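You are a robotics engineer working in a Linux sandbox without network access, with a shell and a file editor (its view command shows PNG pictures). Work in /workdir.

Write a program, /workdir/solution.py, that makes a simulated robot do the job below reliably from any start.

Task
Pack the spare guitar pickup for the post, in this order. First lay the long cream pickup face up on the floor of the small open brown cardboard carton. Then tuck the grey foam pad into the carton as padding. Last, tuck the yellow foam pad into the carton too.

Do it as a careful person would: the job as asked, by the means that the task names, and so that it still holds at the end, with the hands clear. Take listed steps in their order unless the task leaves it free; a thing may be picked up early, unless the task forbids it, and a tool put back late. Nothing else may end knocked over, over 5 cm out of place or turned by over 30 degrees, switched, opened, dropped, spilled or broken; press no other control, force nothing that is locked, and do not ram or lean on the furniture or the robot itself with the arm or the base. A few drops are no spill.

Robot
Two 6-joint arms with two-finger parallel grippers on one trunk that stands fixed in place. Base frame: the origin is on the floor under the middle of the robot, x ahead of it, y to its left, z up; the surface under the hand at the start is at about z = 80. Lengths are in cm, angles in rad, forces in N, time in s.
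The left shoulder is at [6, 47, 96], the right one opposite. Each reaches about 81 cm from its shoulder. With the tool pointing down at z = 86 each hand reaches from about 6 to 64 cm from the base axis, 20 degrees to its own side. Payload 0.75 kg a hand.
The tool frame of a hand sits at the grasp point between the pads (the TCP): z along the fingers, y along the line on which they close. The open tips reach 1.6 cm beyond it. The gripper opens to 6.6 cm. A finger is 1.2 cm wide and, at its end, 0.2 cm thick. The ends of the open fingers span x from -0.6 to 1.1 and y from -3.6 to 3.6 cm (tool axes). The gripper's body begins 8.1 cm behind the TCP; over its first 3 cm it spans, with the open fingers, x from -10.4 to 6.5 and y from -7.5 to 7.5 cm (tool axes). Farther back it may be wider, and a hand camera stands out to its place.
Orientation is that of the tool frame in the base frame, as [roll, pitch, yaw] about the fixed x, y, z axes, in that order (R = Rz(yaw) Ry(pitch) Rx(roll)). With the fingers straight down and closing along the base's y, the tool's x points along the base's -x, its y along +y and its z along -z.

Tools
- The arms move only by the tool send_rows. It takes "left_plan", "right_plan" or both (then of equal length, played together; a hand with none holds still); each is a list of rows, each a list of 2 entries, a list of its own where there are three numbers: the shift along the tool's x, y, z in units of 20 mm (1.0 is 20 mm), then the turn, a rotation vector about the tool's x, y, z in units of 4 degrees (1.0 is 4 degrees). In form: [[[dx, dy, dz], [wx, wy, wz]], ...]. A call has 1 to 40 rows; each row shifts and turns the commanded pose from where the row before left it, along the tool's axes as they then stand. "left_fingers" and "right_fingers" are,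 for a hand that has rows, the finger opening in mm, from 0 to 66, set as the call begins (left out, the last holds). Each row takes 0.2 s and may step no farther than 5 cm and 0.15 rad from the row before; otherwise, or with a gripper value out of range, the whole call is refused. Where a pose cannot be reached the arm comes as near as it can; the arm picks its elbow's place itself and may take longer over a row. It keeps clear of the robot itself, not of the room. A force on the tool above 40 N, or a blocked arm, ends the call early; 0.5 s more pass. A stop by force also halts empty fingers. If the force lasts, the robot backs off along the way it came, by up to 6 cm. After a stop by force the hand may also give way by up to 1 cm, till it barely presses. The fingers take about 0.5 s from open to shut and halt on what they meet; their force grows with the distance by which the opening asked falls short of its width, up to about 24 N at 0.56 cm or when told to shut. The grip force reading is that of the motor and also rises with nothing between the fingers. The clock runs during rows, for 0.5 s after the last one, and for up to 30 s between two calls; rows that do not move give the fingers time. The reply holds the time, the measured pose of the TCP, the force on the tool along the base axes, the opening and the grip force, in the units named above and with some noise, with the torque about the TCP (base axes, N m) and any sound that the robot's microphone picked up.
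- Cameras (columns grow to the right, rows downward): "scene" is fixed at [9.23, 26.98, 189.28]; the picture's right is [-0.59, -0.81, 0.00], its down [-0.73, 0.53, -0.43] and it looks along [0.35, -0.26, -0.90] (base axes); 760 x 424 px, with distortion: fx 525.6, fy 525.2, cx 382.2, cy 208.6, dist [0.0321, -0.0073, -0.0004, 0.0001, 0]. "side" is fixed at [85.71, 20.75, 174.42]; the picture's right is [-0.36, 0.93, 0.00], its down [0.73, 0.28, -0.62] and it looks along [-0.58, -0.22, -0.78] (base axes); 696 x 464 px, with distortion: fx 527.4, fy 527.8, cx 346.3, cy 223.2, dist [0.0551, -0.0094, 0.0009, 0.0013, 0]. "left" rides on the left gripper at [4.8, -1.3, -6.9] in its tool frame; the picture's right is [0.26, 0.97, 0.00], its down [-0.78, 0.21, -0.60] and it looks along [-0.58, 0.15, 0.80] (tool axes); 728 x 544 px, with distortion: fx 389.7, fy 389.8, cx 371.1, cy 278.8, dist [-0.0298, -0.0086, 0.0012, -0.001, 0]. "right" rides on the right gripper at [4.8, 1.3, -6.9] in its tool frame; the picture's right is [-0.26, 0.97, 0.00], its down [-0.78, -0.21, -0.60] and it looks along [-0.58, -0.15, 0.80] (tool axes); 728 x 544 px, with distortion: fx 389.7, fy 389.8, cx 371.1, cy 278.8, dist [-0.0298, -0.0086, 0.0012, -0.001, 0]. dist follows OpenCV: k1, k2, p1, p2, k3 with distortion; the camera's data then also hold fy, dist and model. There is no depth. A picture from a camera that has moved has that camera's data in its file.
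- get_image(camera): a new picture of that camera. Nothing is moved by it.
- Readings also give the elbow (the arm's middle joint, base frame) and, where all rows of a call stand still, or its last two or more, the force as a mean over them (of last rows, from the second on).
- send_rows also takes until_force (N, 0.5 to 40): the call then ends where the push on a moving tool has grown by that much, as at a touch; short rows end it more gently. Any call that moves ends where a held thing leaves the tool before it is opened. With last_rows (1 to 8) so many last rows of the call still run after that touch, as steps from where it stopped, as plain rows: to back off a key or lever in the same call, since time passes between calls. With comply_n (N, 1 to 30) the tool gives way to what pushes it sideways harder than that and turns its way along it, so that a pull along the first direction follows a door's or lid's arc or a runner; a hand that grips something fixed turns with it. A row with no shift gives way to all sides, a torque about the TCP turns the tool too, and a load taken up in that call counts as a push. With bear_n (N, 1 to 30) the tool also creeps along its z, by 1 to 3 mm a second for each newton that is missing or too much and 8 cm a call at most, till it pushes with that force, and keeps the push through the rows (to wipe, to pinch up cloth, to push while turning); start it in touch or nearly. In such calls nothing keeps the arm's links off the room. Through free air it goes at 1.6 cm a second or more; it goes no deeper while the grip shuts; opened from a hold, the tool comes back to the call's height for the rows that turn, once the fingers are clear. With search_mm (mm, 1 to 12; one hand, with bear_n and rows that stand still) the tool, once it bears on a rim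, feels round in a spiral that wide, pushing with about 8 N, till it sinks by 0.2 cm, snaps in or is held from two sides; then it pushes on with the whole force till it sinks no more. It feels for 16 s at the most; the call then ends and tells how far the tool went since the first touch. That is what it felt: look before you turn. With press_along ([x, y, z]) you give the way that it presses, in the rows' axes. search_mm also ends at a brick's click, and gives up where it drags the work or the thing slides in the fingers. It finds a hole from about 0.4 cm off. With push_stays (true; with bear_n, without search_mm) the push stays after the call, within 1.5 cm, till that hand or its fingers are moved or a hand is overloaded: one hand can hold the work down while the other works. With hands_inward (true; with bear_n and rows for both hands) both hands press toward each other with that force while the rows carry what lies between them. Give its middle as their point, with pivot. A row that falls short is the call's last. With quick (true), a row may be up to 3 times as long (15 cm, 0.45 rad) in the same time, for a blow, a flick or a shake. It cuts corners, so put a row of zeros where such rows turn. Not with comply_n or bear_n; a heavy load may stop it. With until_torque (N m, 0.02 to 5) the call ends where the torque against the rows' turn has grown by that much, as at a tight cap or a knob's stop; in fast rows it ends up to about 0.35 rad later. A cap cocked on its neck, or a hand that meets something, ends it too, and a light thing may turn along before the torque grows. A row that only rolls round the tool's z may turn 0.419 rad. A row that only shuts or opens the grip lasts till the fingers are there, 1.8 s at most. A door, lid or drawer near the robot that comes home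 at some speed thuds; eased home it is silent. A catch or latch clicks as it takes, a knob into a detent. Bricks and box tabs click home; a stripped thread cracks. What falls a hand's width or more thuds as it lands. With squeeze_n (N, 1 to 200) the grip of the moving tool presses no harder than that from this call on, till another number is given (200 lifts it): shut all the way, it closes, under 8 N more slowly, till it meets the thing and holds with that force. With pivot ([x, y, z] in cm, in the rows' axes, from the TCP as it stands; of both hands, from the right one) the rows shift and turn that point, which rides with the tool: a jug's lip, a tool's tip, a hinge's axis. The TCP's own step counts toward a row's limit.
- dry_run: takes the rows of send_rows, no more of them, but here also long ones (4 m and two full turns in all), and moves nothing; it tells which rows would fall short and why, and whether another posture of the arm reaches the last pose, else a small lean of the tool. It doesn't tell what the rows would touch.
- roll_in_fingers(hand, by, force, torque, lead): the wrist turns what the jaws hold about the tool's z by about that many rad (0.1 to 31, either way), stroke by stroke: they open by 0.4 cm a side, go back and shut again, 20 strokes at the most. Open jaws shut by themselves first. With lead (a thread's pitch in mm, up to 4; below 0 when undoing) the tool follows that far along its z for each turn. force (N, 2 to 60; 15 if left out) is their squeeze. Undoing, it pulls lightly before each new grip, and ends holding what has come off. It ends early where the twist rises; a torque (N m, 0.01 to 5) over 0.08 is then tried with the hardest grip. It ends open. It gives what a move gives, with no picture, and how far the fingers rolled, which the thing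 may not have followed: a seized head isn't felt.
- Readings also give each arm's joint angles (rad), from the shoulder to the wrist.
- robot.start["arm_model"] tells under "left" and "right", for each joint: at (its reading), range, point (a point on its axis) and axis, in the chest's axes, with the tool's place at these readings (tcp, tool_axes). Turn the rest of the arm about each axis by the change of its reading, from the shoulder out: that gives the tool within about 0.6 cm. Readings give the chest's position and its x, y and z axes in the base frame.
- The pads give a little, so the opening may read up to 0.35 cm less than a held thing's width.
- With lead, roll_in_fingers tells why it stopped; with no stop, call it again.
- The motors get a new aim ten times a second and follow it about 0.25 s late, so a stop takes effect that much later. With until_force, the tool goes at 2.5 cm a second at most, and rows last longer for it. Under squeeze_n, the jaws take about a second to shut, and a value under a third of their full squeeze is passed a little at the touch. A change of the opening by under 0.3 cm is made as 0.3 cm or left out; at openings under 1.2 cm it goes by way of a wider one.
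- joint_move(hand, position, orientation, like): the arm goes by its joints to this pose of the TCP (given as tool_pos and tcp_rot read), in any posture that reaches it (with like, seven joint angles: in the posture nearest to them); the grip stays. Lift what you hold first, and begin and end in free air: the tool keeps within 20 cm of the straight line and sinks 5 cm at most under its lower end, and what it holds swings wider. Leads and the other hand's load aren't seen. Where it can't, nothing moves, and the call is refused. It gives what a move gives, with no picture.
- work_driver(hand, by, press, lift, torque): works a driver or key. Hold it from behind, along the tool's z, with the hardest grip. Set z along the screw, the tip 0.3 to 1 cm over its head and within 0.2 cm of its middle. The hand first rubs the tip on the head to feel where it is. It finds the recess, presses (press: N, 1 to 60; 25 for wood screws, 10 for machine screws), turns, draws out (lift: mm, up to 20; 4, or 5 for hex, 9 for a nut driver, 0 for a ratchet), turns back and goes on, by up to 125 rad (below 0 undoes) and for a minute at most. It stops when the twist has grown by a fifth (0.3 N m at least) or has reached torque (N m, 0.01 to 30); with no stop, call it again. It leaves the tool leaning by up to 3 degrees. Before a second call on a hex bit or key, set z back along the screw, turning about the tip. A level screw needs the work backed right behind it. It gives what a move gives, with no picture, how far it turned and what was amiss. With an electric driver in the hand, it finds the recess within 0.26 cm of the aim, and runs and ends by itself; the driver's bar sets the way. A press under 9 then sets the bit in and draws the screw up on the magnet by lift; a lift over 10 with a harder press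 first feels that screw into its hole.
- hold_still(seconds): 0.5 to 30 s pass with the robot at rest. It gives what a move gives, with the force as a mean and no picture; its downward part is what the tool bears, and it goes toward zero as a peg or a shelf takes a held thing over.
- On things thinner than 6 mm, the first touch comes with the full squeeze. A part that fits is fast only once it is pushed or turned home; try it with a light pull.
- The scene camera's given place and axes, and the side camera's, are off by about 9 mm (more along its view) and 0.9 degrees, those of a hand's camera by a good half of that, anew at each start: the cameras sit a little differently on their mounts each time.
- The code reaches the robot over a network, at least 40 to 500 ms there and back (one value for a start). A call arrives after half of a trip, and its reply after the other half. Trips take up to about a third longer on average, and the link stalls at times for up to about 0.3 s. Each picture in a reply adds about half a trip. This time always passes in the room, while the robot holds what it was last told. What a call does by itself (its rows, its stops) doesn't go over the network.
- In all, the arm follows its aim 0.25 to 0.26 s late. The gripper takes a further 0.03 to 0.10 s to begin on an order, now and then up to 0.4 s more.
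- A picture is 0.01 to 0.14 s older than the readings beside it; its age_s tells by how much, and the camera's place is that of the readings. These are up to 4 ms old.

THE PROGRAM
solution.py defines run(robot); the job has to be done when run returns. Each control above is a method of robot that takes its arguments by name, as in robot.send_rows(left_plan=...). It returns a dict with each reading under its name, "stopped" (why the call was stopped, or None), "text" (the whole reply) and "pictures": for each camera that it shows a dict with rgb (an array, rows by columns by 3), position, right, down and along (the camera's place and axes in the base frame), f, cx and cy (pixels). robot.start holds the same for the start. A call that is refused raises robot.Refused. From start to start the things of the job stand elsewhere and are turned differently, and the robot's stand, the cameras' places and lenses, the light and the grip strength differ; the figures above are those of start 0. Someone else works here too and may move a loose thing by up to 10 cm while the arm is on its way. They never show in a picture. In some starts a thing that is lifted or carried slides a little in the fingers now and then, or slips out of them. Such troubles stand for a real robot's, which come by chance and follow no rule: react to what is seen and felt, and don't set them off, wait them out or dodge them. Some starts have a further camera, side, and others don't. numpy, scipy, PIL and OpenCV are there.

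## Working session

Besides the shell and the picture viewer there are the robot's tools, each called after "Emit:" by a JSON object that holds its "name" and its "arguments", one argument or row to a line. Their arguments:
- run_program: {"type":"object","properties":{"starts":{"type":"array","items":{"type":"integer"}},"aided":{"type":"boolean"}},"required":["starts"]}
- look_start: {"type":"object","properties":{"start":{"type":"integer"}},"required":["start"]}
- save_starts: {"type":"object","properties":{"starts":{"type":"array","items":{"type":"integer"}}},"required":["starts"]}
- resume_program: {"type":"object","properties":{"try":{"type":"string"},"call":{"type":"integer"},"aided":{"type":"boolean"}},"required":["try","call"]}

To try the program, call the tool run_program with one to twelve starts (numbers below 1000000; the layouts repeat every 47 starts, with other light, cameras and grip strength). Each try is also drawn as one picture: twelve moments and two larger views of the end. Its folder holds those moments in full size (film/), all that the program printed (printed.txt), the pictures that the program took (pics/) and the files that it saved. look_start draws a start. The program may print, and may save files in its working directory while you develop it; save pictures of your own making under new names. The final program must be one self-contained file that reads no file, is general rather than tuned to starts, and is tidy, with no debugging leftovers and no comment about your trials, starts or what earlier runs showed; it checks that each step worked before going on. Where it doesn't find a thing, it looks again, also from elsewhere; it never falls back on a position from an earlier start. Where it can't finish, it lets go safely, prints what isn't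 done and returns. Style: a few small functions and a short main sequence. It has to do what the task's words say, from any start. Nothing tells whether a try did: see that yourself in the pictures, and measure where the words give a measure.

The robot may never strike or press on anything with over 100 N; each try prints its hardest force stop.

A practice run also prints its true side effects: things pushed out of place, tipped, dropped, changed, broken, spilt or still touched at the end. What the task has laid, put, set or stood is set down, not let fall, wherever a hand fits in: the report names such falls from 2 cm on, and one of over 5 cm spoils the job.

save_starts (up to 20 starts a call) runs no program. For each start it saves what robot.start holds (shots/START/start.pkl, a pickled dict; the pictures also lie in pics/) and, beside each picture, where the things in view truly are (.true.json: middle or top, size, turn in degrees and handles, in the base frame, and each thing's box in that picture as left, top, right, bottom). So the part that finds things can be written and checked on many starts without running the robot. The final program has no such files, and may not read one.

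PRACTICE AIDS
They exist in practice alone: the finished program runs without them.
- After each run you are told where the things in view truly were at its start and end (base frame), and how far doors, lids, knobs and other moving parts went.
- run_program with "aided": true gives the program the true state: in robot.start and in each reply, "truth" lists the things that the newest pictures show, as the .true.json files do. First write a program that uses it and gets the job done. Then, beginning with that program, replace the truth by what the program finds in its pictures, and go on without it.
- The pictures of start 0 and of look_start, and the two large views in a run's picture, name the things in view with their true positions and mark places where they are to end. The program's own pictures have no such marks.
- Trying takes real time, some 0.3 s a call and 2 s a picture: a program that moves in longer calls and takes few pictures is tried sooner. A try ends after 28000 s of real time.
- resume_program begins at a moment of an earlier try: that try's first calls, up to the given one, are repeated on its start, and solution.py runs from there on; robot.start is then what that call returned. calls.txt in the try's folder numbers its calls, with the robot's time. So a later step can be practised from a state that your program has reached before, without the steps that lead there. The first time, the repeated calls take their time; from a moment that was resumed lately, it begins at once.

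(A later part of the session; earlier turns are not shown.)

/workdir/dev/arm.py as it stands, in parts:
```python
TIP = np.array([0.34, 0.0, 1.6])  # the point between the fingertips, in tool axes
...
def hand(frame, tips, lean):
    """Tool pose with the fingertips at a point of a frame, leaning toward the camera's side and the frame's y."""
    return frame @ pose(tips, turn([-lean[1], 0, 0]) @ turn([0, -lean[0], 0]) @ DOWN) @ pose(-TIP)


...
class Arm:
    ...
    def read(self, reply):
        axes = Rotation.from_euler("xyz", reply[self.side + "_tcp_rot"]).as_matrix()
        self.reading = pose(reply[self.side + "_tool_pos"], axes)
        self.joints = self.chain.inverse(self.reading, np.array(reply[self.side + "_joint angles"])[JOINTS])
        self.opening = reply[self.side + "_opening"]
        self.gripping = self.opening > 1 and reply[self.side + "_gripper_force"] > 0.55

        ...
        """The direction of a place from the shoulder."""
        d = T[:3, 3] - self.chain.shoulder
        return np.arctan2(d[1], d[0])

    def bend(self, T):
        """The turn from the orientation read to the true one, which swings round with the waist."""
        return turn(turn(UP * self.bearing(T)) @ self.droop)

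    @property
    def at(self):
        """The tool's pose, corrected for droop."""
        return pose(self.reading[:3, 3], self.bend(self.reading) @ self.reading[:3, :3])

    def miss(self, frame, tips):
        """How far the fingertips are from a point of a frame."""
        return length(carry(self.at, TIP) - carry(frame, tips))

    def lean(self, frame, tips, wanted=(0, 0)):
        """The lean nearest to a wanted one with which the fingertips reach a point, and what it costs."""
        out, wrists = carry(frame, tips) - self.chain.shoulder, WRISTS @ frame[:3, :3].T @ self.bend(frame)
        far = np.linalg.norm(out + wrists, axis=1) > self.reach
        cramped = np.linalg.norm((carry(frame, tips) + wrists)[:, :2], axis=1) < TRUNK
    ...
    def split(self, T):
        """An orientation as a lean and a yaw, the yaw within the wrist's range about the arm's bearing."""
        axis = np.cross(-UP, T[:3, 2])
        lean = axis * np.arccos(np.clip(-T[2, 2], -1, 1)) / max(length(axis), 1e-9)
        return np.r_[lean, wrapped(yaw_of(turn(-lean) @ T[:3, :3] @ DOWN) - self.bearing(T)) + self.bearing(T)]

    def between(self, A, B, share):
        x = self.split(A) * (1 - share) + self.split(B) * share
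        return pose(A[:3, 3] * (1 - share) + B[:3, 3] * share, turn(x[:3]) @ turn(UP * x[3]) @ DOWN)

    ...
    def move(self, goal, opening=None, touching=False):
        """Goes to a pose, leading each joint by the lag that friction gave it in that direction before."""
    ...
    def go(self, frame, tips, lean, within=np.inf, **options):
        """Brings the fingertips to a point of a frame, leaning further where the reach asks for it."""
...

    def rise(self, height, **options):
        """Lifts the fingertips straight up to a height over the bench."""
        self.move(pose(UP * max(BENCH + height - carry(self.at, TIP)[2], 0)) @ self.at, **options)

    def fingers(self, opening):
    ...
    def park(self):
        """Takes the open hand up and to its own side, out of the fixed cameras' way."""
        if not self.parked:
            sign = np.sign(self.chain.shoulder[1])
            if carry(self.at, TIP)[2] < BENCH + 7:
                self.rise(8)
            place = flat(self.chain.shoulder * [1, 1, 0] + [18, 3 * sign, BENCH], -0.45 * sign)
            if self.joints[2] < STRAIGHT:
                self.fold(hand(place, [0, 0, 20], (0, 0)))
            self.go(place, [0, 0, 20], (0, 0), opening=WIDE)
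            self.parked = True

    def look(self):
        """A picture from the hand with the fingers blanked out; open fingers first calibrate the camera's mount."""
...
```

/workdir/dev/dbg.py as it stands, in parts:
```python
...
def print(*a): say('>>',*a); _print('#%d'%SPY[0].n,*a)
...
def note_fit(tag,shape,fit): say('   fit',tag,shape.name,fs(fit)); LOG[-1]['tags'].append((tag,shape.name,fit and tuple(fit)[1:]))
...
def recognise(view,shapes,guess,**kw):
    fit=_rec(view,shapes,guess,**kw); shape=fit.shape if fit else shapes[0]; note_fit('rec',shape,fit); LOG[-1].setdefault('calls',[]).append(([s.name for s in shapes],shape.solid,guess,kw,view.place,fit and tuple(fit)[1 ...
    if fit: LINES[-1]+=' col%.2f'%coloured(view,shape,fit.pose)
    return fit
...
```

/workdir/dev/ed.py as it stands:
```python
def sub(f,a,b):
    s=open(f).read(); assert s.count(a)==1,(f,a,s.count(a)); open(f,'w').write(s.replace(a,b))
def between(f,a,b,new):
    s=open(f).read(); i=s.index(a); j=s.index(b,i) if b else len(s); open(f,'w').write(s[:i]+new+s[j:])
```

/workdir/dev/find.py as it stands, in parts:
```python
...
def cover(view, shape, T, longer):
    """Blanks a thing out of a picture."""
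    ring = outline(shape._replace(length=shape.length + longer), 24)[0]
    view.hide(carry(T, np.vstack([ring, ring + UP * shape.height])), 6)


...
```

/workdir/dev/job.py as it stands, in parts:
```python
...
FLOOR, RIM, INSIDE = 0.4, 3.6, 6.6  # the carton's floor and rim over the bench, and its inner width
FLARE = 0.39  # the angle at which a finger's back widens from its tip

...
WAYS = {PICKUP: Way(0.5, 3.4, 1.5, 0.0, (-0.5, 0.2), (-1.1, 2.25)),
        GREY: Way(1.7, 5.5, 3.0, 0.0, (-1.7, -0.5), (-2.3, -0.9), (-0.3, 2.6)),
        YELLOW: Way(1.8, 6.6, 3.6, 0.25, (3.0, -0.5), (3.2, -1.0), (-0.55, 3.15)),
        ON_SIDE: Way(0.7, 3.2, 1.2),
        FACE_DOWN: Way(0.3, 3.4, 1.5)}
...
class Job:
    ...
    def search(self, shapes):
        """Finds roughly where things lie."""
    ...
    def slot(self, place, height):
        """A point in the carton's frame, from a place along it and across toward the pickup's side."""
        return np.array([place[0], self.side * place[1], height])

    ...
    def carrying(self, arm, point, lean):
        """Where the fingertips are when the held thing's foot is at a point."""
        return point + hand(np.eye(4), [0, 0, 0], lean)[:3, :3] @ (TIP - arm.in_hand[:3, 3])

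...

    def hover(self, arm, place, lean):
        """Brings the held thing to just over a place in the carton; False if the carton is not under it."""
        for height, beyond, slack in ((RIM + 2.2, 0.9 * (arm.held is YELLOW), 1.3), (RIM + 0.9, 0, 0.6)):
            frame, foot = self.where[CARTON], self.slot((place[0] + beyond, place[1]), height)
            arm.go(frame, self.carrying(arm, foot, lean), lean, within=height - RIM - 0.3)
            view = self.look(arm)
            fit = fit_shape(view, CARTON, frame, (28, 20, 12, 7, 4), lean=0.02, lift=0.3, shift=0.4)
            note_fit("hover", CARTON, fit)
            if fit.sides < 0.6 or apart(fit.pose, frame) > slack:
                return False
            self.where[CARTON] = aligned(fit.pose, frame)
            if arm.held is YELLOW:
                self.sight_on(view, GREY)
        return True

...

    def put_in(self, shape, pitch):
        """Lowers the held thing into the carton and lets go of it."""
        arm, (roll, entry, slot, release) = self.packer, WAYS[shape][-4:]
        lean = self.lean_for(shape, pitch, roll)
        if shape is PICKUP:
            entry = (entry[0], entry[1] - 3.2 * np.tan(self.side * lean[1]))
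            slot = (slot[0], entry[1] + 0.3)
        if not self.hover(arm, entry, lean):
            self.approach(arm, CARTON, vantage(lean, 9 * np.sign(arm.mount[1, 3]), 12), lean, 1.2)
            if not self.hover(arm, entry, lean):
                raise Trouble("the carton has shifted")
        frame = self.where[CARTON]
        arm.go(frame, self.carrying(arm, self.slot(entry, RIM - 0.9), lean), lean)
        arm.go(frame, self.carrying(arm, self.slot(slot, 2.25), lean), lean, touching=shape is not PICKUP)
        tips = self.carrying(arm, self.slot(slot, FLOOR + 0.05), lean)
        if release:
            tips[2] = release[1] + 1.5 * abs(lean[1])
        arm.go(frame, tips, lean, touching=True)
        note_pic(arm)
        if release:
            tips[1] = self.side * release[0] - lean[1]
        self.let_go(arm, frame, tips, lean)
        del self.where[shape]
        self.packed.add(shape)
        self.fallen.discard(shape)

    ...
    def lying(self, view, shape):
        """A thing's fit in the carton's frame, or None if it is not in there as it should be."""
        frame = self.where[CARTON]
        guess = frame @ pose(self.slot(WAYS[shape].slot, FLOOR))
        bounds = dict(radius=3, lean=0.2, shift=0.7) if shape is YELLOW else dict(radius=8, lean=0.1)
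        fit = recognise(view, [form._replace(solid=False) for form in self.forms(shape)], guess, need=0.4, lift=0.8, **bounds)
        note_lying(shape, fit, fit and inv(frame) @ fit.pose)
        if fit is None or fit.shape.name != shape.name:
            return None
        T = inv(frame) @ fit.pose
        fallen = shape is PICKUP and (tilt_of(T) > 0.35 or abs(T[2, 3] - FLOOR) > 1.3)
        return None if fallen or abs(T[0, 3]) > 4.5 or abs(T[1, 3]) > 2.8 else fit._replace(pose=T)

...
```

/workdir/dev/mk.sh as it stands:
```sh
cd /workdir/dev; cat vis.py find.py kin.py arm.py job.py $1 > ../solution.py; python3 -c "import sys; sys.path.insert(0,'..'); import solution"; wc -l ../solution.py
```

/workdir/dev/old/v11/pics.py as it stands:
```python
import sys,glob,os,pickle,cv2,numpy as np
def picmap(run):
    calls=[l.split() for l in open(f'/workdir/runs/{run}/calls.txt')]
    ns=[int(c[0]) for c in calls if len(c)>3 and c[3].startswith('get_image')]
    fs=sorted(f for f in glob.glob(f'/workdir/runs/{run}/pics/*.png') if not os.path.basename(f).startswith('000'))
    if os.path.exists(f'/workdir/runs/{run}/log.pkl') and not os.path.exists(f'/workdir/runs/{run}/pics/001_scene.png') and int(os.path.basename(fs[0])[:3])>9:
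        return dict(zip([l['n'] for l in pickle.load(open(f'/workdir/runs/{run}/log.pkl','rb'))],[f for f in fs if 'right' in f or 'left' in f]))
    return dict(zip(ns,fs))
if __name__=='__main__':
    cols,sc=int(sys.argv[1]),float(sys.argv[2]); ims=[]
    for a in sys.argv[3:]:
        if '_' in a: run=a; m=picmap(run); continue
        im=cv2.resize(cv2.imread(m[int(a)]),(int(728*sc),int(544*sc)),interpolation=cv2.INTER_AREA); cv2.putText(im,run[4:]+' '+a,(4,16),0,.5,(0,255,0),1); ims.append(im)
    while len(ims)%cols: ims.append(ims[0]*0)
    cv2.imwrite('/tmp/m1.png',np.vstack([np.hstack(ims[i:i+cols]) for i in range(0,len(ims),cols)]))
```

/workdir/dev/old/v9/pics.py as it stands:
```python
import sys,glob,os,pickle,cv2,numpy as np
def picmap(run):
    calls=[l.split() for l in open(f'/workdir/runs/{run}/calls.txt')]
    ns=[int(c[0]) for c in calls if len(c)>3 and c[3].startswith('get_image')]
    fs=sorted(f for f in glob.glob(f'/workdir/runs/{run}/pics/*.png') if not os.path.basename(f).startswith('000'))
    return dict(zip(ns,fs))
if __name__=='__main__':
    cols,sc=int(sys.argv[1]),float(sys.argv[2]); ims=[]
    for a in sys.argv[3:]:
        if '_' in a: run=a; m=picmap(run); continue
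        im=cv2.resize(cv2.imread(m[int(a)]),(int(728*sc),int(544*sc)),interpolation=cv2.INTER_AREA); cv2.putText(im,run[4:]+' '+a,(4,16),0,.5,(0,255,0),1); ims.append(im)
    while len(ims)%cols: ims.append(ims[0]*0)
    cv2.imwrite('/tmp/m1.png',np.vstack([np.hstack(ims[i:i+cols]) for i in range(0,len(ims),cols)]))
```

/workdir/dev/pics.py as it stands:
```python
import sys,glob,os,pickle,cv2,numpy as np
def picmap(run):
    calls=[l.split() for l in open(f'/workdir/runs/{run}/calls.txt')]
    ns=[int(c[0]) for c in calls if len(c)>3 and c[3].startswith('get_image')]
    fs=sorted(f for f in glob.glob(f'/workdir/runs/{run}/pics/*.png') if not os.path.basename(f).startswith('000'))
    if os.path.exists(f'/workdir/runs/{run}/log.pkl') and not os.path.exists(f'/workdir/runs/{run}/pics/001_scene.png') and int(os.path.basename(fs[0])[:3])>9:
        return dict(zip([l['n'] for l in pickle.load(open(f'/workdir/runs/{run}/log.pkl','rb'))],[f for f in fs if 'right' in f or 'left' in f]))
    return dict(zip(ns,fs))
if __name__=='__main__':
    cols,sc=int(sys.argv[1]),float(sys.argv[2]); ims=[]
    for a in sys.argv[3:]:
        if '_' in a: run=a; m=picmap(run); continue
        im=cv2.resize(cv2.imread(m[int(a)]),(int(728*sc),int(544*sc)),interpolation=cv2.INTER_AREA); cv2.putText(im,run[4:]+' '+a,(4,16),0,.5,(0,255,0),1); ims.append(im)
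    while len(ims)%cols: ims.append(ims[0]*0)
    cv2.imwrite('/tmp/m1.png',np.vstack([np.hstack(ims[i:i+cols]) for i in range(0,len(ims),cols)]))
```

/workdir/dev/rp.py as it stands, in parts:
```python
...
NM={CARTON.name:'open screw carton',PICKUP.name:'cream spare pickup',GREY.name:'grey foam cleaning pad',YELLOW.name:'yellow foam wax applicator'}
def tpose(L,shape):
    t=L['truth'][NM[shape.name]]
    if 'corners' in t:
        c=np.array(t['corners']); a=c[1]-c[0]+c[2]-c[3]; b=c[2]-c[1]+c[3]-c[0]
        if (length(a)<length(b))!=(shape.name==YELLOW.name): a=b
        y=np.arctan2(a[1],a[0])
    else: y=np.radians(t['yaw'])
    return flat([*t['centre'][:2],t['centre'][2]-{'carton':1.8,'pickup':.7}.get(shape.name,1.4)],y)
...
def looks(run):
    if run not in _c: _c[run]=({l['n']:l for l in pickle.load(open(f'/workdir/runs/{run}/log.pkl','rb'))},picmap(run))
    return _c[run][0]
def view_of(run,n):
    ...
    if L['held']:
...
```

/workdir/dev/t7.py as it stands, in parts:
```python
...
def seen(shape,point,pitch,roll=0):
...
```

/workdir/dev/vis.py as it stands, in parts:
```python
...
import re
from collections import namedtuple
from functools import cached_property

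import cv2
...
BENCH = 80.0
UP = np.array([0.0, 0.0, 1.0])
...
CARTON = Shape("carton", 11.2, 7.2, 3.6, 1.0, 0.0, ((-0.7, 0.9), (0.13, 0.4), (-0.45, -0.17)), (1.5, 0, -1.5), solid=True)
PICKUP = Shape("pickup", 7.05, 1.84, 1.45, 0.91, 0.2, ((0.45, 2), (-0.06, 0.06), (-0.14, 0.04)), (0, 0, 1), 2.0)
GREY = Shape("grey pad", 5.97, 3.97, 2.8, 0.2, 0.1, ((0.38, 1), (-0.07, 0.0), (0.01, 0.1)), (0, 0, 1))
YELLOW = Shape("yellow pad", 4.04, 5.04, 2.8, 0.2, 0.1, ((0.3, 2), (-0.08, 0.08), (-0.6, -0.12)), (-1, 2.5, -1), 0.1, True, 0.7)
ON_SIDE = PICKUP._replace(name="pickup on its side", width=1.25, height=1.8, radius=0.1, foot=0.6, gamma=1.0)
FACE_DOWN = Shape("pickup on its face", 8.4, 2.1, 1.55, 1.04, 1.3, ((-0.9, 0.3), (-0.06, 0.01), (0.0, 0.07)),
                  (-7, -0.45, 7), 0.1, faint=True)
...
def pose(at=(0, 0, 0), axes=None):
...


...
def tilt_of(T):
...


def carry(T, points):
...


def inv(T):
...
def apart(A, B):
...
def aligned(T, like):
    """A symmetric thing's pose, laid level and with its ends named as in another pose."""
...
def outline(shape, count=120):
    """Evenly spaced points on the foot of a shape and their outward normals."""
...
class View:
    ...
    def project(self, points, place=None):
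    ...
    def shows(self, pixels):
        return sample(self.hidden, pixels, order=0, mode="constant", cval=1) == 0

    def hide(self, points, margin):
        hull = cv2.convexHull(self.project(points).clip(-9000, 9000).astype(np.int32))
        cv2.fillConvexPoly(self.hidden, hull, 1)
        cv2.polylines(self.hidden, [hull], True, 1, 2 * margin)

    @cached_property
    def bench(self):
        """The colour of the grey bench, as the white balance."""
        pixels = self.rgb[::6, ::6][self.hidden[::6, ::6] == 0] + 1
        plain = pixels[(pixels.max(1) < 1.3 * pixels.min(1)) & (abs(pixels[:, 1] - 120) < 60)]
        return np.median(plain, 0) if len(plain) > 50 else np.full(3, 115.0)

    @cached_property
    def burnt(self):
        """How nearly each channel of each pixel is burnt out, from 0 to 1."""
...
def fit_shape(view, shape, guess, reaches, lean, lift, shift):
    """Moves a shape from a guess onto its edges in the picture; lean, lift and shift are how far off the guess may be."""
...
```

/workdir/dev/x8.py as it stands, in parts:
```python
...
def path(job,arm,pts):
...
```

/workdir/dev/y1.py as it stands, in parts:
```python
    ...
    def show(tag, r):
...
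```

View /tmp/m1.png

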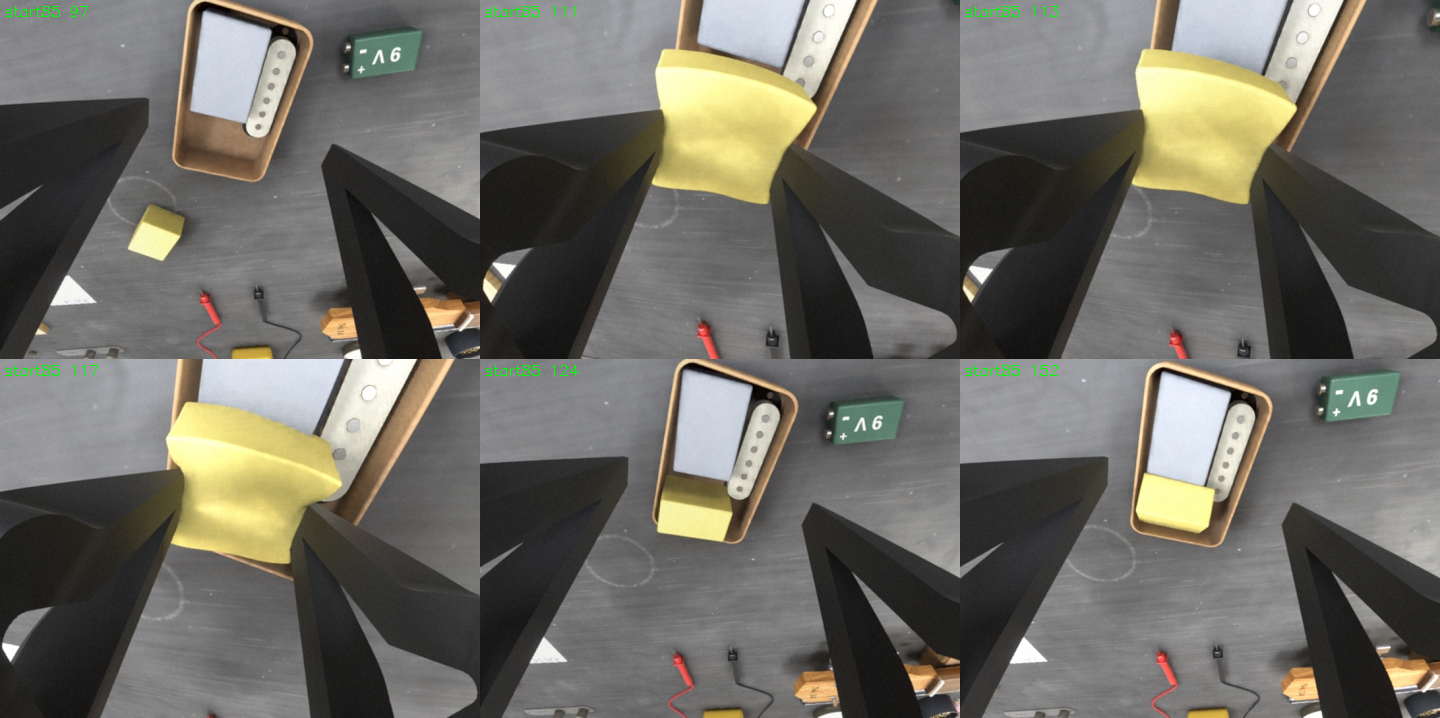

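```bash
cd /workdir; cat > dev/t36.py <<'EOF'
import glob,re
for f in sorted(glob.glob('/workdir/runs/0[3-5]*/log.txt')):
    L=open(f).read().split('\n')
    for i,l in enumerate(L):
        if '== put_in yellow' in l:
            s=[];y=[]
            for m in L[i+1:]:
                if '== survey' in m: break
                g=re.search(r'fit sight grey pad \[ *(\S+) .* e(\S+) s(\S+) seen(\S+)',m)
                if g: s.append('%s/e%s'%(g[1],g[2]))
                g=re.search(r'yell \[ *(\S+) +(\S+) *\] z(\S+) yaw\S+ top(\S+)',m)
                if g: y.append('%s z%s'%(g[1],g[3]))
            e=re.findall(r'yell \[ *(\S+) +(\S+) *\] z(\S+) yaw\S+ top(\S+)',open(f.replace('log','printed')).read())
            if s: print(f[14:-8],' '.join(s),'|',y[:1],y[-1:],'| end',e[-1][2:] if e else '')
EOF
python3 dev/t36.py
```

```text
035_start25 -0.37/e1.00 -0.04/e1.00 | ['3.22 z83.2'] ['3.27 z82.9'] | end ('81.8', '83.3')
035_start38 0.88/e1.00 0.01/e1.00 | ['3.04 z83.2'] ['3.04 z83.3'] | end ('81.8', '83.4')
035_start57 0.17/e1.00 -0.02/e1.00 | ['3.03 z83.1'] ['3.17 z83.0'] | end ('81.8', '83.3')
035_start85 0.61/e1.00 0.05/e1.00 | ['3.28 z83.4'] ['3.15 z83.2'] | end ('81.8', '83.2')
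040_start106 0.1/e1.00 0./e1.00 | ['3.19 z83.1'] ['3.26 z83.3'] | end ('81.9', '83.3')
040_start112 0.01/e1.00 -0.08/e0.67 | ['3.28 z83.2'] ['3.36 z83.1'] | end ('81.9', '83.4')
040_start114 -0.01/e1.00 0.08/e0.40 | ['2.82 z83.6'] ['3.17 z83.1'] | end ('81.8', '83.2')
040_start117 0.08/e1.00 -0.04/e1.00 | ['3.16 z83.1'] ['3.04 z83.1'] | end ('81.9', '83.4')
040_start85 0.83/e1.00 0.03/e1.00 | ['2.94 z83.2'] ['2.98 z83.3'] | end ('81.9', '83.3')
041_start100 -0.01/e1.00 -0.09/e1.00 | ['2.95 z82.9'] ['2.95 z83.1'] | end ('81.9', '83.4')
041_start101 0./e0.00 -0.05/e1.00 | ['3.07 z83.1'] ['3.27 z83.2'] | end ('81.9', '83.6')
041_start102 0.03/e1.00 0./e1.00 | ['3.32 z83.3'] ['3.28 z83.0'] | end ('82.0', '83.5')
041_start103 -0.35/e1.00 -0.04/e1.00 | ['3. z83.2'] ['3.1 z83.3'] | end ('81.9', '83.4')
041_start104 0.2/e1.00 0.03/e0.20 | ['3.22 z83.2'] ['3.3 z82.8'] | end ('81.9', '83.4')
041_start105 0.03/e1.00 -0.01/e0.40 | ['2.9 z83.3'] ['2.9 z83.5'] | end ('81.8', '83.2')
042_start105 0./e1.00 -0.05/e1.00 | ['3.02 z83.2'] ['3.2 z83.3'] | end ('81.8', '83.3')
043_start105 -0.01/e1.00 -0./e0.40 | ['3.07 z83.2'] ['3.24 z82.9'] | end ('81.8', '83.3')
045_start38 0.82/e1.00 -0./e1.00 | ['3.24 z83.1'] ['3.28 z82.1'] | end ('81.8', '83.2')
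046_start38 0.84/e1.00 0.01/e1.00 | ['3.23 z83.3'] ['3.23 z83.3'] | end ('81.8', '83.2')
050_start13 0./e0.00 -0.03/e1.00 | ['3.32 z83.4'] ['3.23 z83.2'] | end ('82.0', '83.5')
050_start16 0./e1.00 0.05/e1.00 | ['2.99 z83.3'] ['3.19 z83.2'] | end ('81.9', '83.3')
050_start18 0.08/e1.00 -0.09/e0.00 | ['3.24 z83.2'] ['3.32 z83.1'] | end ('81.9', '83.3')
050_start21 0.07/e1.00 0.11/e1.00 | ['3.08 z82.9'] ['2.99 z83.0'] | end ('81.9', '83.4')
050_start37 0.04/e1.00 -0.02/e1.00 | ['3.14 z82.8'] ['3.23 z82.9'] | end ('81.9', '83.5')
050_start6 -0.16/e1.00 -0.03/e1.00 | ['2.83 z82.8'] ['3.02 z82.6'] | end ('81.8', '83.3')
050_start7 0./e0.00 -0.03/e1.00 | ['2.9 z83.0'] ['3.1 z82.9'] | end ('81.9', '83.5')
051_start110 -0./e0.00 0.14/e0.29 | ['3.06 z82.7'] ['3.1 z83.1'] | end ('81.9', '83.4')
051_start16 0./e0.00 0.11/e1.00 | ['3.06 z83.1'] ['3.24 z83.3'] | end ('81.9', '83.4')
051_start29 0.02/e0.60 -0./e0.88 | ['3.01 z82.8'] ['3.1 z83.1'] | end ('81.8', '83.4')
051_start38 0.8/e1.00 0./e1.00 | ['3.16 z83.2'] ['3.16 z82.6'] | end ('81.8', '83.2')
051_start63 -0./e0.00 0.05/e0.41 | ['3.14 z83.5'] ['2.99 z82.9'] | end ('82.9', '85.3')
051_start85 0.77/e0.20 -0./e0.00 | ['2.2 z83.8'] ['3.77 z82.5'] | end ('82.6', '84.7')
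```

```bash
cd /workdir/dev; a=""; for r in 050_start7 050_start13 051_start16 051_start110 051_start29 051_start38; do n=$(grep "fit sight" ../runs/$r/log.txt | awk -F'[# ]' '{print $2}' | tr '\n' ' '); a="$a $r $n"; done; echo $a; python3 pics.py 4 0.5 $a
```

```text
050_start7 109 111 050_start13 115 121 051_start16 93 97 051_start110 89 95 051_start29 169 175 051_start38 97 99
```

View /tmp/m1.png

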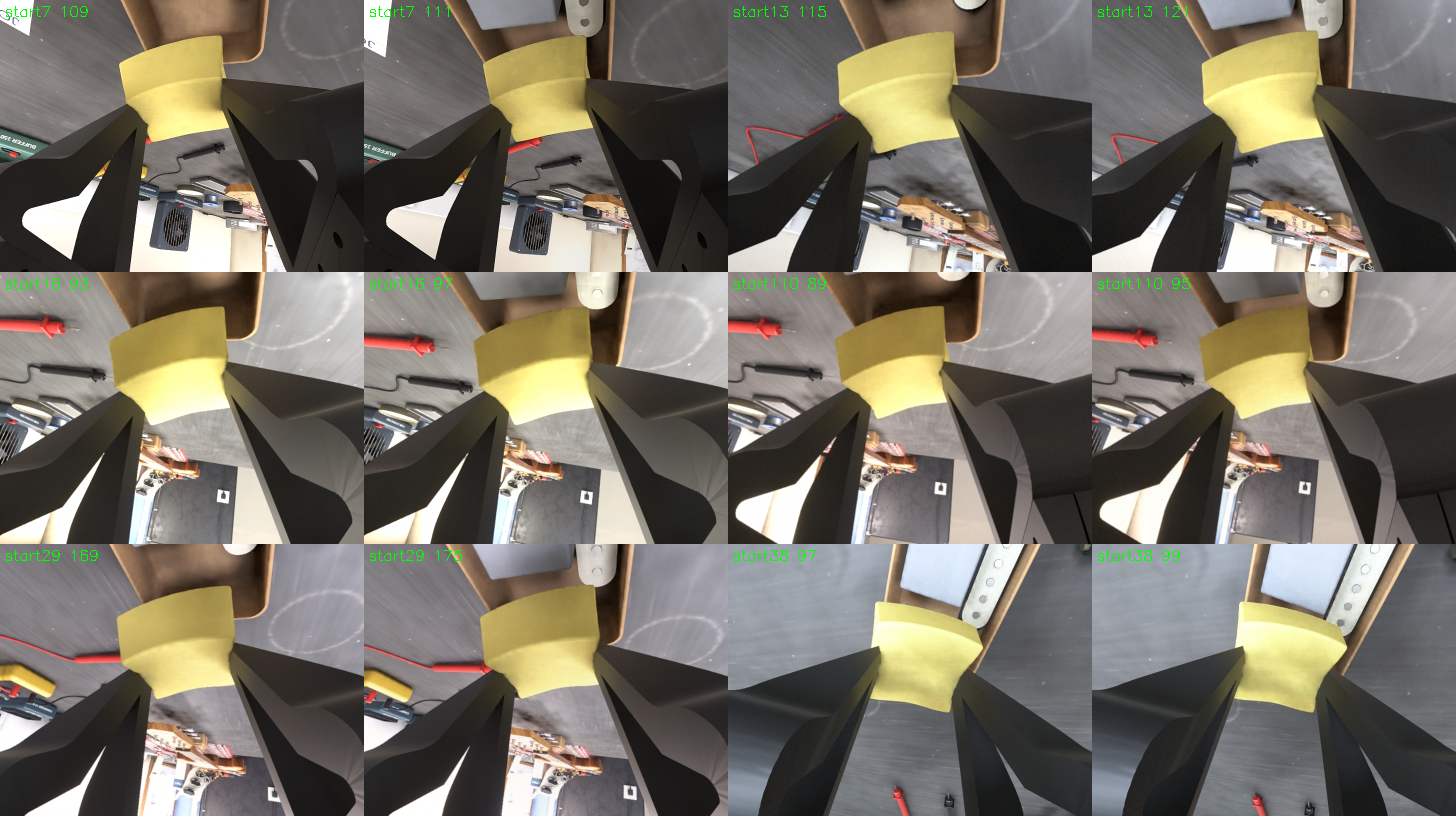

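```bash
cd /workdir/dev; cat > t37.py <<'EOF'
from rp import *
for run,n,side in (('051_start85',111,1),('051_start16',93,1),('051_start16',93,-1)):
    v,L=view_of(run,n)
    for h in (5.8,4.5):
      out=[]
      for p in (0,.1,.2,.3,.4,.5,.6):
        lean=(p,.25*side); ok=[]
        ih=pose(TIP+hand(np.eye(4),[0,0,0],(p,0))[:3,:3].T@[0,0,-1.8],hand(np.eye(4),[0,0,0],(p,0))[:3,:3].T)
        for b in np.arange(-3,5,.2):
            foot=np.array([3+b,-.5*side,h]); tips=foot+hand(np.eye(4),[0,0,0],lean)[:3,:3]@(TIP-ih[:3,3])
            at=hand(np.eye(4),tips,lean); v.place=at@L['mount']; v.hidden[:]=0; cover(v,YELLOW,at@ih,.4)
            pts=np.array([[.8+d,side*y,3.2] for y in (-2.2,-.9,.4) for d in (-.2,.2)])
            if v.shows(v.project(pts)).sum()>=5: ok.append(b)
        out.append('%.1f:[%.1f %.1f]'%(p,min(ok),max(ok)) if ok else '%.1f:-'%p)
      print(run,side,h,' '.join(out))
EOF
python3 t37.py
```

```text
051_start85 1 5.8 0.0:[0.0 1.6] 0.1:[-0.2 1.2] 0.2:[-0.4 0.8] 0.3:[-0.8 0.4] 0.4:[-1.0 0.0] 0.5:[-1.4 -0.4] 0.6:[-1.8 -0.6]
051_start85 1 4.5 0.0:[0.2 1.6] 0.1:[0.2 1.4] 0.2:[0.0 1.0] 0.3:[-0.2 0.8] 0.4:[-0.4 0.6] 0.5:[-0.4 0.4] 0.6:[-0.6 0.0]
051_start16 1 5.8 0.0:[0.0 1.8] 0.1:[-0.2 1.4] 0.2:[-0.4 1.0] 0.3:[-0.8 0.6] 0.4:[-1.0 0.2] 0.5:[-1.4 0.0] 0.6:[-1.8 -0.4]
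051_start16 1 4.5 0.0:[0.2 1.8] 0.1:[0.2 1.6] 0.2:[0.0 1.4] 0.3:[-0.2 1.2] 0.4:[-0.4 1.0] 0.5:[-0.6 0.8] 0.6:[-0.8 0.6]
051_start16 -1 5.8 0.0:[0.0 1.8] 0.1:[-0.2 1.4] 0.2:[-0.4 1.0] 0.3:[-0.8 0.6] 0.4:[-1.0 0.4] 0.5:[-1.4 0.0] 0.6:[-1.8 -0.4]
051_start16 -1 4.5 0.0:[0.2 1.8] 0.1:[0.2 1.6] 0.2:[0.0 1.2] 0.3:[-0.2 1.0] 0.4:[-0.4 0.8] 0.5:[-0.6 0.6] 0.6:[-0.8 0.4]
```

```bash
cd /workdir/dev; cat > e5.py <<'EOF'
from ed import *
sub('vis.py','from collections import namedtuple\n','from collections import namedtuple\nfrom copy import copy\n')
sub('vis.py','''    @cached_property
    def bench(self):''','''    def through(self, points):
        """The same picture with all but an opening blanked out."""
        part = copy(self)
        part.hidden = np.zeros_like(self.hidden)
        part.hide(points, 0)
        part.hidden = self.hidden | 1 - part.hidden
        return part

    @cached_property
    def bench(self):''')
sub('arm.py','''    def rise(self, height, **options):
        """Lifts the fingertips straight up to a height over the bench."""
        self.move(pose(UP * max(BENCH + height - carry(self.at, TIP)[2], 0)) @ self.at, **options)
''','''    def rise(self, height):
        """Lifts the fingertips straight up to a height over the bench."""
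        for _ in range(3):
            self.move(pose(UP * max(height - self.height, 0)) @ self.at)
            if self.height > height - 0.7:
                return
''')
sub('arm.py','''    def miss(self, frame, tips):''','''    @property
    def height(self):
        """How high the fingertips are over the bench."""
        return carry(self.at, TIP)[2] - BENCH

    def miss(self, frame, tips):''')
sub('arm.py','if carry(self.at, TIP)[2] < BENCH + 7:','if self.height < 7:')
between('job.py','    def hover(self','    def put_in(self','''    def over(self, arm, place, height, lean, slack):
        """Holds a thing at a height over the carton's rim; returns the view, or None if the carton is not under it."""
        frame = self.where[CARTON]
        arm.go(frame, self.carrying(arm, self.slot(place, RIM + height), lean), lean, within=height - 0.3)
        view = self.look(arm)
        fit = fit_shape(view, CARTON, frame, (28, 20, 12, 7, 4), lean=0.02, lift=0.3, shift=0.4)
        note_fit("hover", CARTON, fit)
        if fit.sides < 0.6 or apart(fit.pose, frame) > slack:
            return None
        self.where[CARTON] = aligned(fit.pose, frame)
        return view

    def sight_on(self, view, shape):
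        """Corrects the carton's place along its length by the end of a thing in it; False if that end does not show."""
        frame, resting = self.where[CARTON], self.resting[shape]
        fit = fit_shape(view, shape, frame @ resting, (40, 28, 20, 12, 7, 4), lean=0.02, lift=0.15, shift=0.8)
        note_fit("sight", shape, fit._replace(pose=inv(frame @ resting) @ fit.pose))
        if min(fit.ends, fit.sides) < 0.7:
            return False
        self.where[CARTON] = frame @ pose([(inv(frame) @ fit.pose - resting)[0, 3], 0, 0])
        return True

    def hover(self, arm, place, lean):
        """Brings the held thing to just over a place in the carton; False if the carton is not under it."""
        # The yellow pad is first held off its place, for the camera to see past it to the grey pad's end.
        for beyond in np.array([0.85, 2.0, -0.3]) - 3.3 * lean[0] if arm.held is YELLOW else [0]:
            view = self.over(arm, (place[0] + beyond, place[1]), 2.2, lean, 1.3)
            if view is None or arm.held is YELLOW and self.sight_on(view, GREY):
                break
        return bool(view and self.over(arm, place, 0.9, lean, 0.6))

''')
EOF
python3 e5.py; grep -n "rise(" arm.py job.py | grep -v "rise([0-9])"
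cat > t38.py <<'EOF'
from rp import *
from multiprocessing import Pool
OPEN=CARTON._replace(length=CARTON.length-.8,width=CARTON.width-.8,radius=.6)
def one(run):
    out=[]
    try: LL=looks(run)
    except Exception as e: return out
    for n,L in LL.items():
        for names,solid,guess,kw,place,fit in [c for c in L.get('calls',[]) if len(c)==6]:
            if names[0]=='pickup' and kw.get('radius')==8 and L['truth']:
                try: v,_=view_of(run,n)
                except Exception: continue
                v.place=place; v.bench
                frame=guess@pose([1.1,-2.25*L['jside'],-.4]); C=aligned(tpose(L,CARTON),frame); t=L['truth'][NM['pickup']]
                tr=carry(inv(C),t['centre'])-[0,0,.7]
                r=[]
                for w in (v,v.through(carry(frame,outline(OPEN,40)[0]+UP*RIM))):
                    f=recognise(w,[PICKUP,ON_SIDE,FACE_DOWN],guess,need=.4,lift=.8,radius=8,lean=.1)
                    r.append(None if f is None else (f.shape.name,(inv(frame)@f.pose)[:3,3],np.degrees(tilt_of(f.pose)),f.ends,f.sides,f.seen))
                out.append((run,n,tr,t.get('tilt'),r))
    return out
if __name__=='__main__':
    runs=[os.path.basename(os.path.dirname(f)) for f in sorted(glob.glob('/workdir/runs/0[2-5]*/log.pkl'))]
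    R=sum(Pool(os.cpu_count()).map(one,runs),[]); pickle.dump(R,open('/tmp/t38.pkl','wb')); print(len(R))
EOF
nproc; time python3 t38.py
```

```text
arm.py:184:    def rise(self, height):
job.py:233:        arm.rise(WAYS[shape].tips + 5.5)
2
320
real	3m11.482s
user	5m25.326s
sys	0m2.287s
```

```bash
cd /workdir/dev; cat > t39.py <<'EOF'
import pickle,numpy as np
np.set_printoptions(precision=2,suppress=True,linewidth=200)
R=pickle.load(open('/tmp/t38.pkl','rb')); E=[[],[]]
for run,n,tr,tilt,r in R:
    inside=abs(tr[0])<5 and abs(tr[1])<3.3
    bad=False
    for k in (0,1):
        f=r[k]
        if inside and (tilt or 0)<10:
            if f is None or f[0]!='pickup': bad=True
            else:
                E[k].append([*(f[1]-tr),f[2]]); bad|=abs(f[1]-tr).max()>.75 or f[2]>10
        elif f is not None and f[0]=='pickup' and abs(f[1][0])<4.5 and abs(f[1][1])<2.8: bad=True
    if bad: print(run,n,tr,tilt,*['| None' if f is None else '| %s %s t%.0f e%.2f s%.2f seen%.2f'%(f[0][-4:],*f[1:]) for f in r])
for e in E: e=np.array(e); print(len(e),np.sqrt((e**2).mean(0)),np.percentile(abs(e),95,axis=0))
print(sum(1 for x in R if not(abs(x[2][0])<5 and abs(x[2][1])<3.3)))
EOF
python3 t39.py
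```

```text
046_start38 91 [  6.89 -23.15   0.3 ] 96 | ckup [-0.46 -0.86  1.4 ] t2 e0.91 s0.55 seen1.00 | ckup [-0.55 -0.88  1.57] t1 e0.91 s0.55 seen1.00
046_start38 123 [  7.08 -23.07   0.3 ] 96 | ckup [3.49 3.09 3.05] t24 e0.95 s0.78 seen1.00 | ckup [-2.08  0.02  3.09] t16 e0.91 s0.68 seen1.00
046_start38 155 [  7.44 -22.91   0.3 ] 96 | ckup [-2.37 -0.12  3.67] t15 e0.82 s0.68 seen1.00 | ckup [-2.37 -0.12  3.67] t15 e0.82 s0.68 seen1.00
046_start38 187 [  7.72 -22.8    0.3 ] 96 | ckup [-1.2   0.24  1.94] t4 e0.91 s0.57 seen1.00 | ckup [-1.2   0.24  1.94] t4 e0.91 s0.57 seen1.00
046_start38 241 [-1.12  0.07  0.4 ] 0 | ckup [-0.92 -0.22  4.91] t23 e0.59 s0.98 seen1.00 | ckup [-2.35 -0.18  5.1 ] t10 e0.42 s0.98 seen0.97
046_start38 250 [-1.11  2.24  0.4 ] 0 | ckup [-1.54  7.59  0.93] t5 e0.57 s0.66 seen0.94 | None
051_start16 48 [-0.9   2.25  0.4 ] 0 | ckup [ 0.1   2.07 -0.72] t8 e1.00 s0.95 seen1.00 | ckup [-1.04  2.28  0.45] t1 e1.00 s1.00 seen0.48
051_start63 46 [-0.76  2.25  0.4 ] 0 | ckup [ 0.56  2.14 -1.05] t14 e0.91 s0.95 seen1.00 | ckup [-0.91  2.32  0.46] t1 e1.00 s1.00 seen0.49
051_start63 87 [-0.78  2.19  0.4 ] 0 | ckup [ 1.87  1.94 -1.5 ] t9 e1.00 s1.00 seen1.00 | ckup [-0.86  2.3   0.4 ] t0 e1.00 s1.00 seen0.45
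051_start63 99 [-0.78  2.19  0.4 ] 0 | ckup [ 1.19  2.02 -1.06] t12 e1.00 s0.99 seen1.00 | ckup [-0.82  2.31  0.39] t1 e1.00 s1.00 seen0.45
051_start63 132 [-0.92  2.23  0.4 ] 0 | ckup [ 1.5   1.93 -1.29] t10 e0.95 s1.00 seen1.00 | ckup [-1.01  2.3   0.39] t0 e1.00 s1.00 seen0.43
175 [0.35 0.41 0.47 3.3 ] [0.24 0.12 0.38 4.19]
174 [0.13 0.05 0.4  2.16] [0.17 0.1  0.31 3.41]
137
```

```bash
cd /workdir/dev; cat > e6.py <<'EOF'
from ed import *
sub('job.py','''        guess = frame @ pose(self.slot(WAYS[shape].slot, FLOOR))
''','''        guess = frame @ pose(self.slot(WAYS[shape].slot, FLOOR))
        if shape is PICKUP:
            view = view.through(carry(frame, outline(MOUTH)[0] + UP * RIM))
''')
sub('job.py','''FLARE = 0.39''','''MOUTH = CARTON._replace(length=10.4, width=6.4, radius=0.6)  # what is seen within this outline lies in the carton
FLARE = 0.39''')
EOF
python3 e6.py; sh mk.sh "dbg.py x9.py"; awk -F'[# ]' '$2>=205' ../runs/051_start63/log.txt | grep -v "STEP\|hold\|recover\|survey" | cut -c1-230 | head -50
```

```text
1276 ../solution.py
#205 t306    r to [ 35.45 -27.87  84.3 ] err [-0.11  0.05  0.01] rot 1.3 tilt 36 F [ 3. -1.  6.] o 6.58 0.0
#206 t306    fit rec yellow pad [ 34.48 -26.32  80.01] yaw 122 tilt 1.1 e1.00 s0.98 seen1.00 col1.00
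#207 t307    r to [ 34.48 -26.32  81.81] err [ 0.09  0.03 -0.04] rot 0.6 tilt 36 F [ 5. -0.  6.] o 6.58 0.3
#208 t307    fit rec yellow pad [ 34.47 -26.38  79.97] yaw 123 tilt 1.2 e1.00 s1.00 seen0.95 col1.00
#211 t312    r to [ 34.52 -26.25  87.3 ] err [0.38 0.32 0.66] rot 1.1 tilt 36 F [ -2.  -1. -10.] o 3.64 2.3
#212 t312 == put_in yellow pad 
#212 t312 == hover right  
#213 t316    r to [56.97  3.27 87.5 ] err [-0.49  0.03 -0.5 ] rot 0.8 tilt 46 F [-21. -19.   2.] o 3.64 2.0
#214 t316    fit hover carton [56.87 -0.93 80.1 ] yaw 86 tilt 0.6 e0.60 s1.00 seen0.28
#214 t316    fit sight grey pad [-0.  0.  0.] yaw 0 tilt 0.0 e0.00 s0.00 seen0.00
#215 t318    r to [56.78  1.98 86.21] err [-0.22 -0.29 -1.56] rot 1.5 tilt 46 F [25. 21. -6.] o 3.64 2.0
#216 t319    r to [55.96  0.63 87.71] err [-0.03  0.09  0.11] rot 0.2 tilt 46 F [23. 20. -4.] o 3.64 2.3
#217 t321    r to [56.78  1.98 86.21] err [-0.32  0.06 -0.47] rot 0.8 tilt 46 F [-22. -16.   2.] o 3.64 2.3
#218 t321    fit hover carton [56.85 -0.93 80.15] yaw 86 tilt 0.4 e0.00 s1.00 seen0.29
#218 t321    fit sight grey pad [ 0.05 -0.01 -0.01] yaw -2 tilt 0.4 e0.41 s0.96 seen0.38
#219 t323    r to [56.74  1.98 84.46] err [ 0.14 -0.05  0.03] rot 0.2 tilt 46 F [6. 4. 5.] o 3.64 2.5
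#220 t324    r to [57.26  2.15 84.01] err [0.04 0.07 0.1 ] rot 0.3 tilt 46 F [-10.  -8.   5.] o 3.64 1.8
#221 t326    r to [57.26  2.15 83.98] err [0.12 0.01 0.12] rot 0.2 tilt 46 F [18. 14. -6.] o 3.64 2.2
#222 t326    pic o 3.64 TRUTH carton [56.9 -1. ] 86 z81.8 | pick [-0.97  2.34] z81.1 yaw0 top81.9 0 | grey [-2.26 -0.66] z81.8 yaw-1 top83.2  | yell [ 3.14 -0.48] z83.5 yaw2 top85.6  
#222 t326 == let_go right   
#223 t328    r to [58.04  2.1  83.98] err [0.05 0.17 0.47] rot 0.4 tilt 46 F [-23. -18.   3.] o 6.02 0.0
#224 t328    pic o 6.02 TRUTH carton [56.8 -1. ] 86 z81.8 | pick [-0.87  2.35] z81.1 yaw0 top81.9 0 | grey [-2.15 -0.75] z81.8 yaw-2 top83.2  | yell [ 3.26 -0.77] z83.2 yaw-0 top85.4  
#226 t332    r to [56.86  0.15 86.15] err [ 0.05  0.05 -0.1 ] rot 0.2 tilt 46 F [23. 17. -4.] o 5.63 0.2
#227 t332    pic o 5.63 TRUTH carton [56.7 -1.1] 84 z81.8 | pick [-1.04  2.2 ] z81.1 yaw0 top81.9 0 | grey [-2.33 -0.75] z81.8 yaw-1 top83.2  | yell [ 2.99 -0.69] z82.9 yaw4 top85.3  
#228 t334    r to [53.38 -9.97 88.65] err [0.3  0.   0.49] rot 0.4 tilt 46 F [17. 11. -6.] o 6.61 0.1
#229 t334    fit rec carton [56.8  -0.74 80.12] yaw 85 tilt 0.4 e0.85 s0.92 seen1.00 col0.59
#229 t334    fit rec yellow pad [57.14  0.65 82.25] yaw 82 tilt 19.1 e0.65 s0.65 seen1.00 col0.71
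#229 t334    lying yellow pad (array([ 1.41, -0.21,  2.12]), array([18., -3.])) droop [0.67 0.09 0.  ] TRUTH carton [56.7 -1.1] 84 z81.8 | pick [-1.04  2.2 ] z81.1 yaw0 top81.9 0 | grey [-2.33 -0.75] z81.8 yaw-1 top83.2  | yell [ 
#229 t334 == press yellow pad  
#229 t334 >> Trying again: the right arm cannot reach far enough
#230 t336    r to [53.68 -9.97 89.14] err [-0.05 -0.03  0.02] rot 0.1 tilt 46 F [15.  9. -7.] o 6.61 0.0
#231 t337    r to [53.08 -9.67 88.62] err [0.24 0.12 0.43] rot 0.5 tilt 46 F [18. 10. -6.] o 6.61 0.0
#232 t337    fit rec carton [56.84 -0.71 80.14] yaw 85 tilt 0.2 e0.81 s0.89 seen1.00 col0.47
#232 t337    fit rec yellow pad [57.41  0.3  81.8 ] yaw 74 tilt 11.1 e0.65 s0.70 seen1.00 col0.88
#232 t337    lying yellow pad (array([ 1.06, -0.48,  1.66]), array([ 9., -6.])) droop [0.67 0.09 0.  ] TRUTH carton [56.7 -1.1] 84 z81.8 | pick [-1.04  2.2 ] z81.1 yaw0 top81.9 0 | grey [-2.33 -0.75] z81.8 yaw-1 top83.2  | yell [ 
#232 t337 == press yellow pad  
#232 t337 >> Trying again: the right arm cannot reach far enough
#233 t340    r to [53.31 -9.54 89.06] err [-0.04 -0.02  0.01] rot 0.0 tilt 46 F [15.  8. -6.] o 6.61 0.0
#234 t341    r to [53.11 -9.64 88.64] err [ 0.02  0.   -0.12] rot 0.5 tilt 46 F [4. 2. 6.] o 6.61 0.1
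#235 t341    fit rec carton [56.84 -0.67 80.11] yaw 85 tilt 0.4 e0.83 s0.88 seen1.00 col0.46
#235 t341    fit rec yellow pad [56.98  0.47 82.38] yaw 81 tilt 20.2 e0.70 s0.61 seen1.00 col0.79
#235 t341    lying yellow pad (array([ 1.15, -0.04,  2.27]), array([20., -3.])) droop [0.67 0.09 0.  ] TRUTH carton [56.7 -1.1] 84 z81.8 | pick [-1.04  2.2 ] z81.1 yaw0 top81.9 0 | grey [-2.33 -0.75] z81.8 yaw-1 top83.2  | yell [ 
#235 t341 == press yellow pad  
#235 t341 >> Trying again: the right arm cannot reach far enough
#236 t343    r to [53.13 -9.64 88.51] err [-0.05 -0.02 -0.1 ] rot 0.1 tilt 46 F [3. 1. 6.] o 6.61 0.1
#237 t345    r to [53.11 -9.6  88.61] err [0.09 0.23 0.42] rot 0.7 tilt 46 F [-1.  0. -8.] o 6.61 0.0
#238 t345    fit rec carton [56.81 -0.71 80.11] yaw 85 tilt 0.2 e0.81 s0.89 seen1.00 col0.48
#238 t345    fit rec yellow pad [57.45  0.44 81.74] yaw 74 tilt 11.6 e0.65 s0.74 seen1.00 col0.89
#238 t345    lying yellow pad (array([ 1.2 , -0.53,  1.63]), array([10., -6.])) droop [0.67 0.09 0.  ] TRUTH carton [56.7 -1.1] 84 z81.8 | pick [-1.04  2.2 ] z81.1 yaw0 top81.9 0 | grey [-2.33 -0.75] z81.8 yaw-1 top83.2  | yell [ 
#238 t345 == press yellow pad  
```

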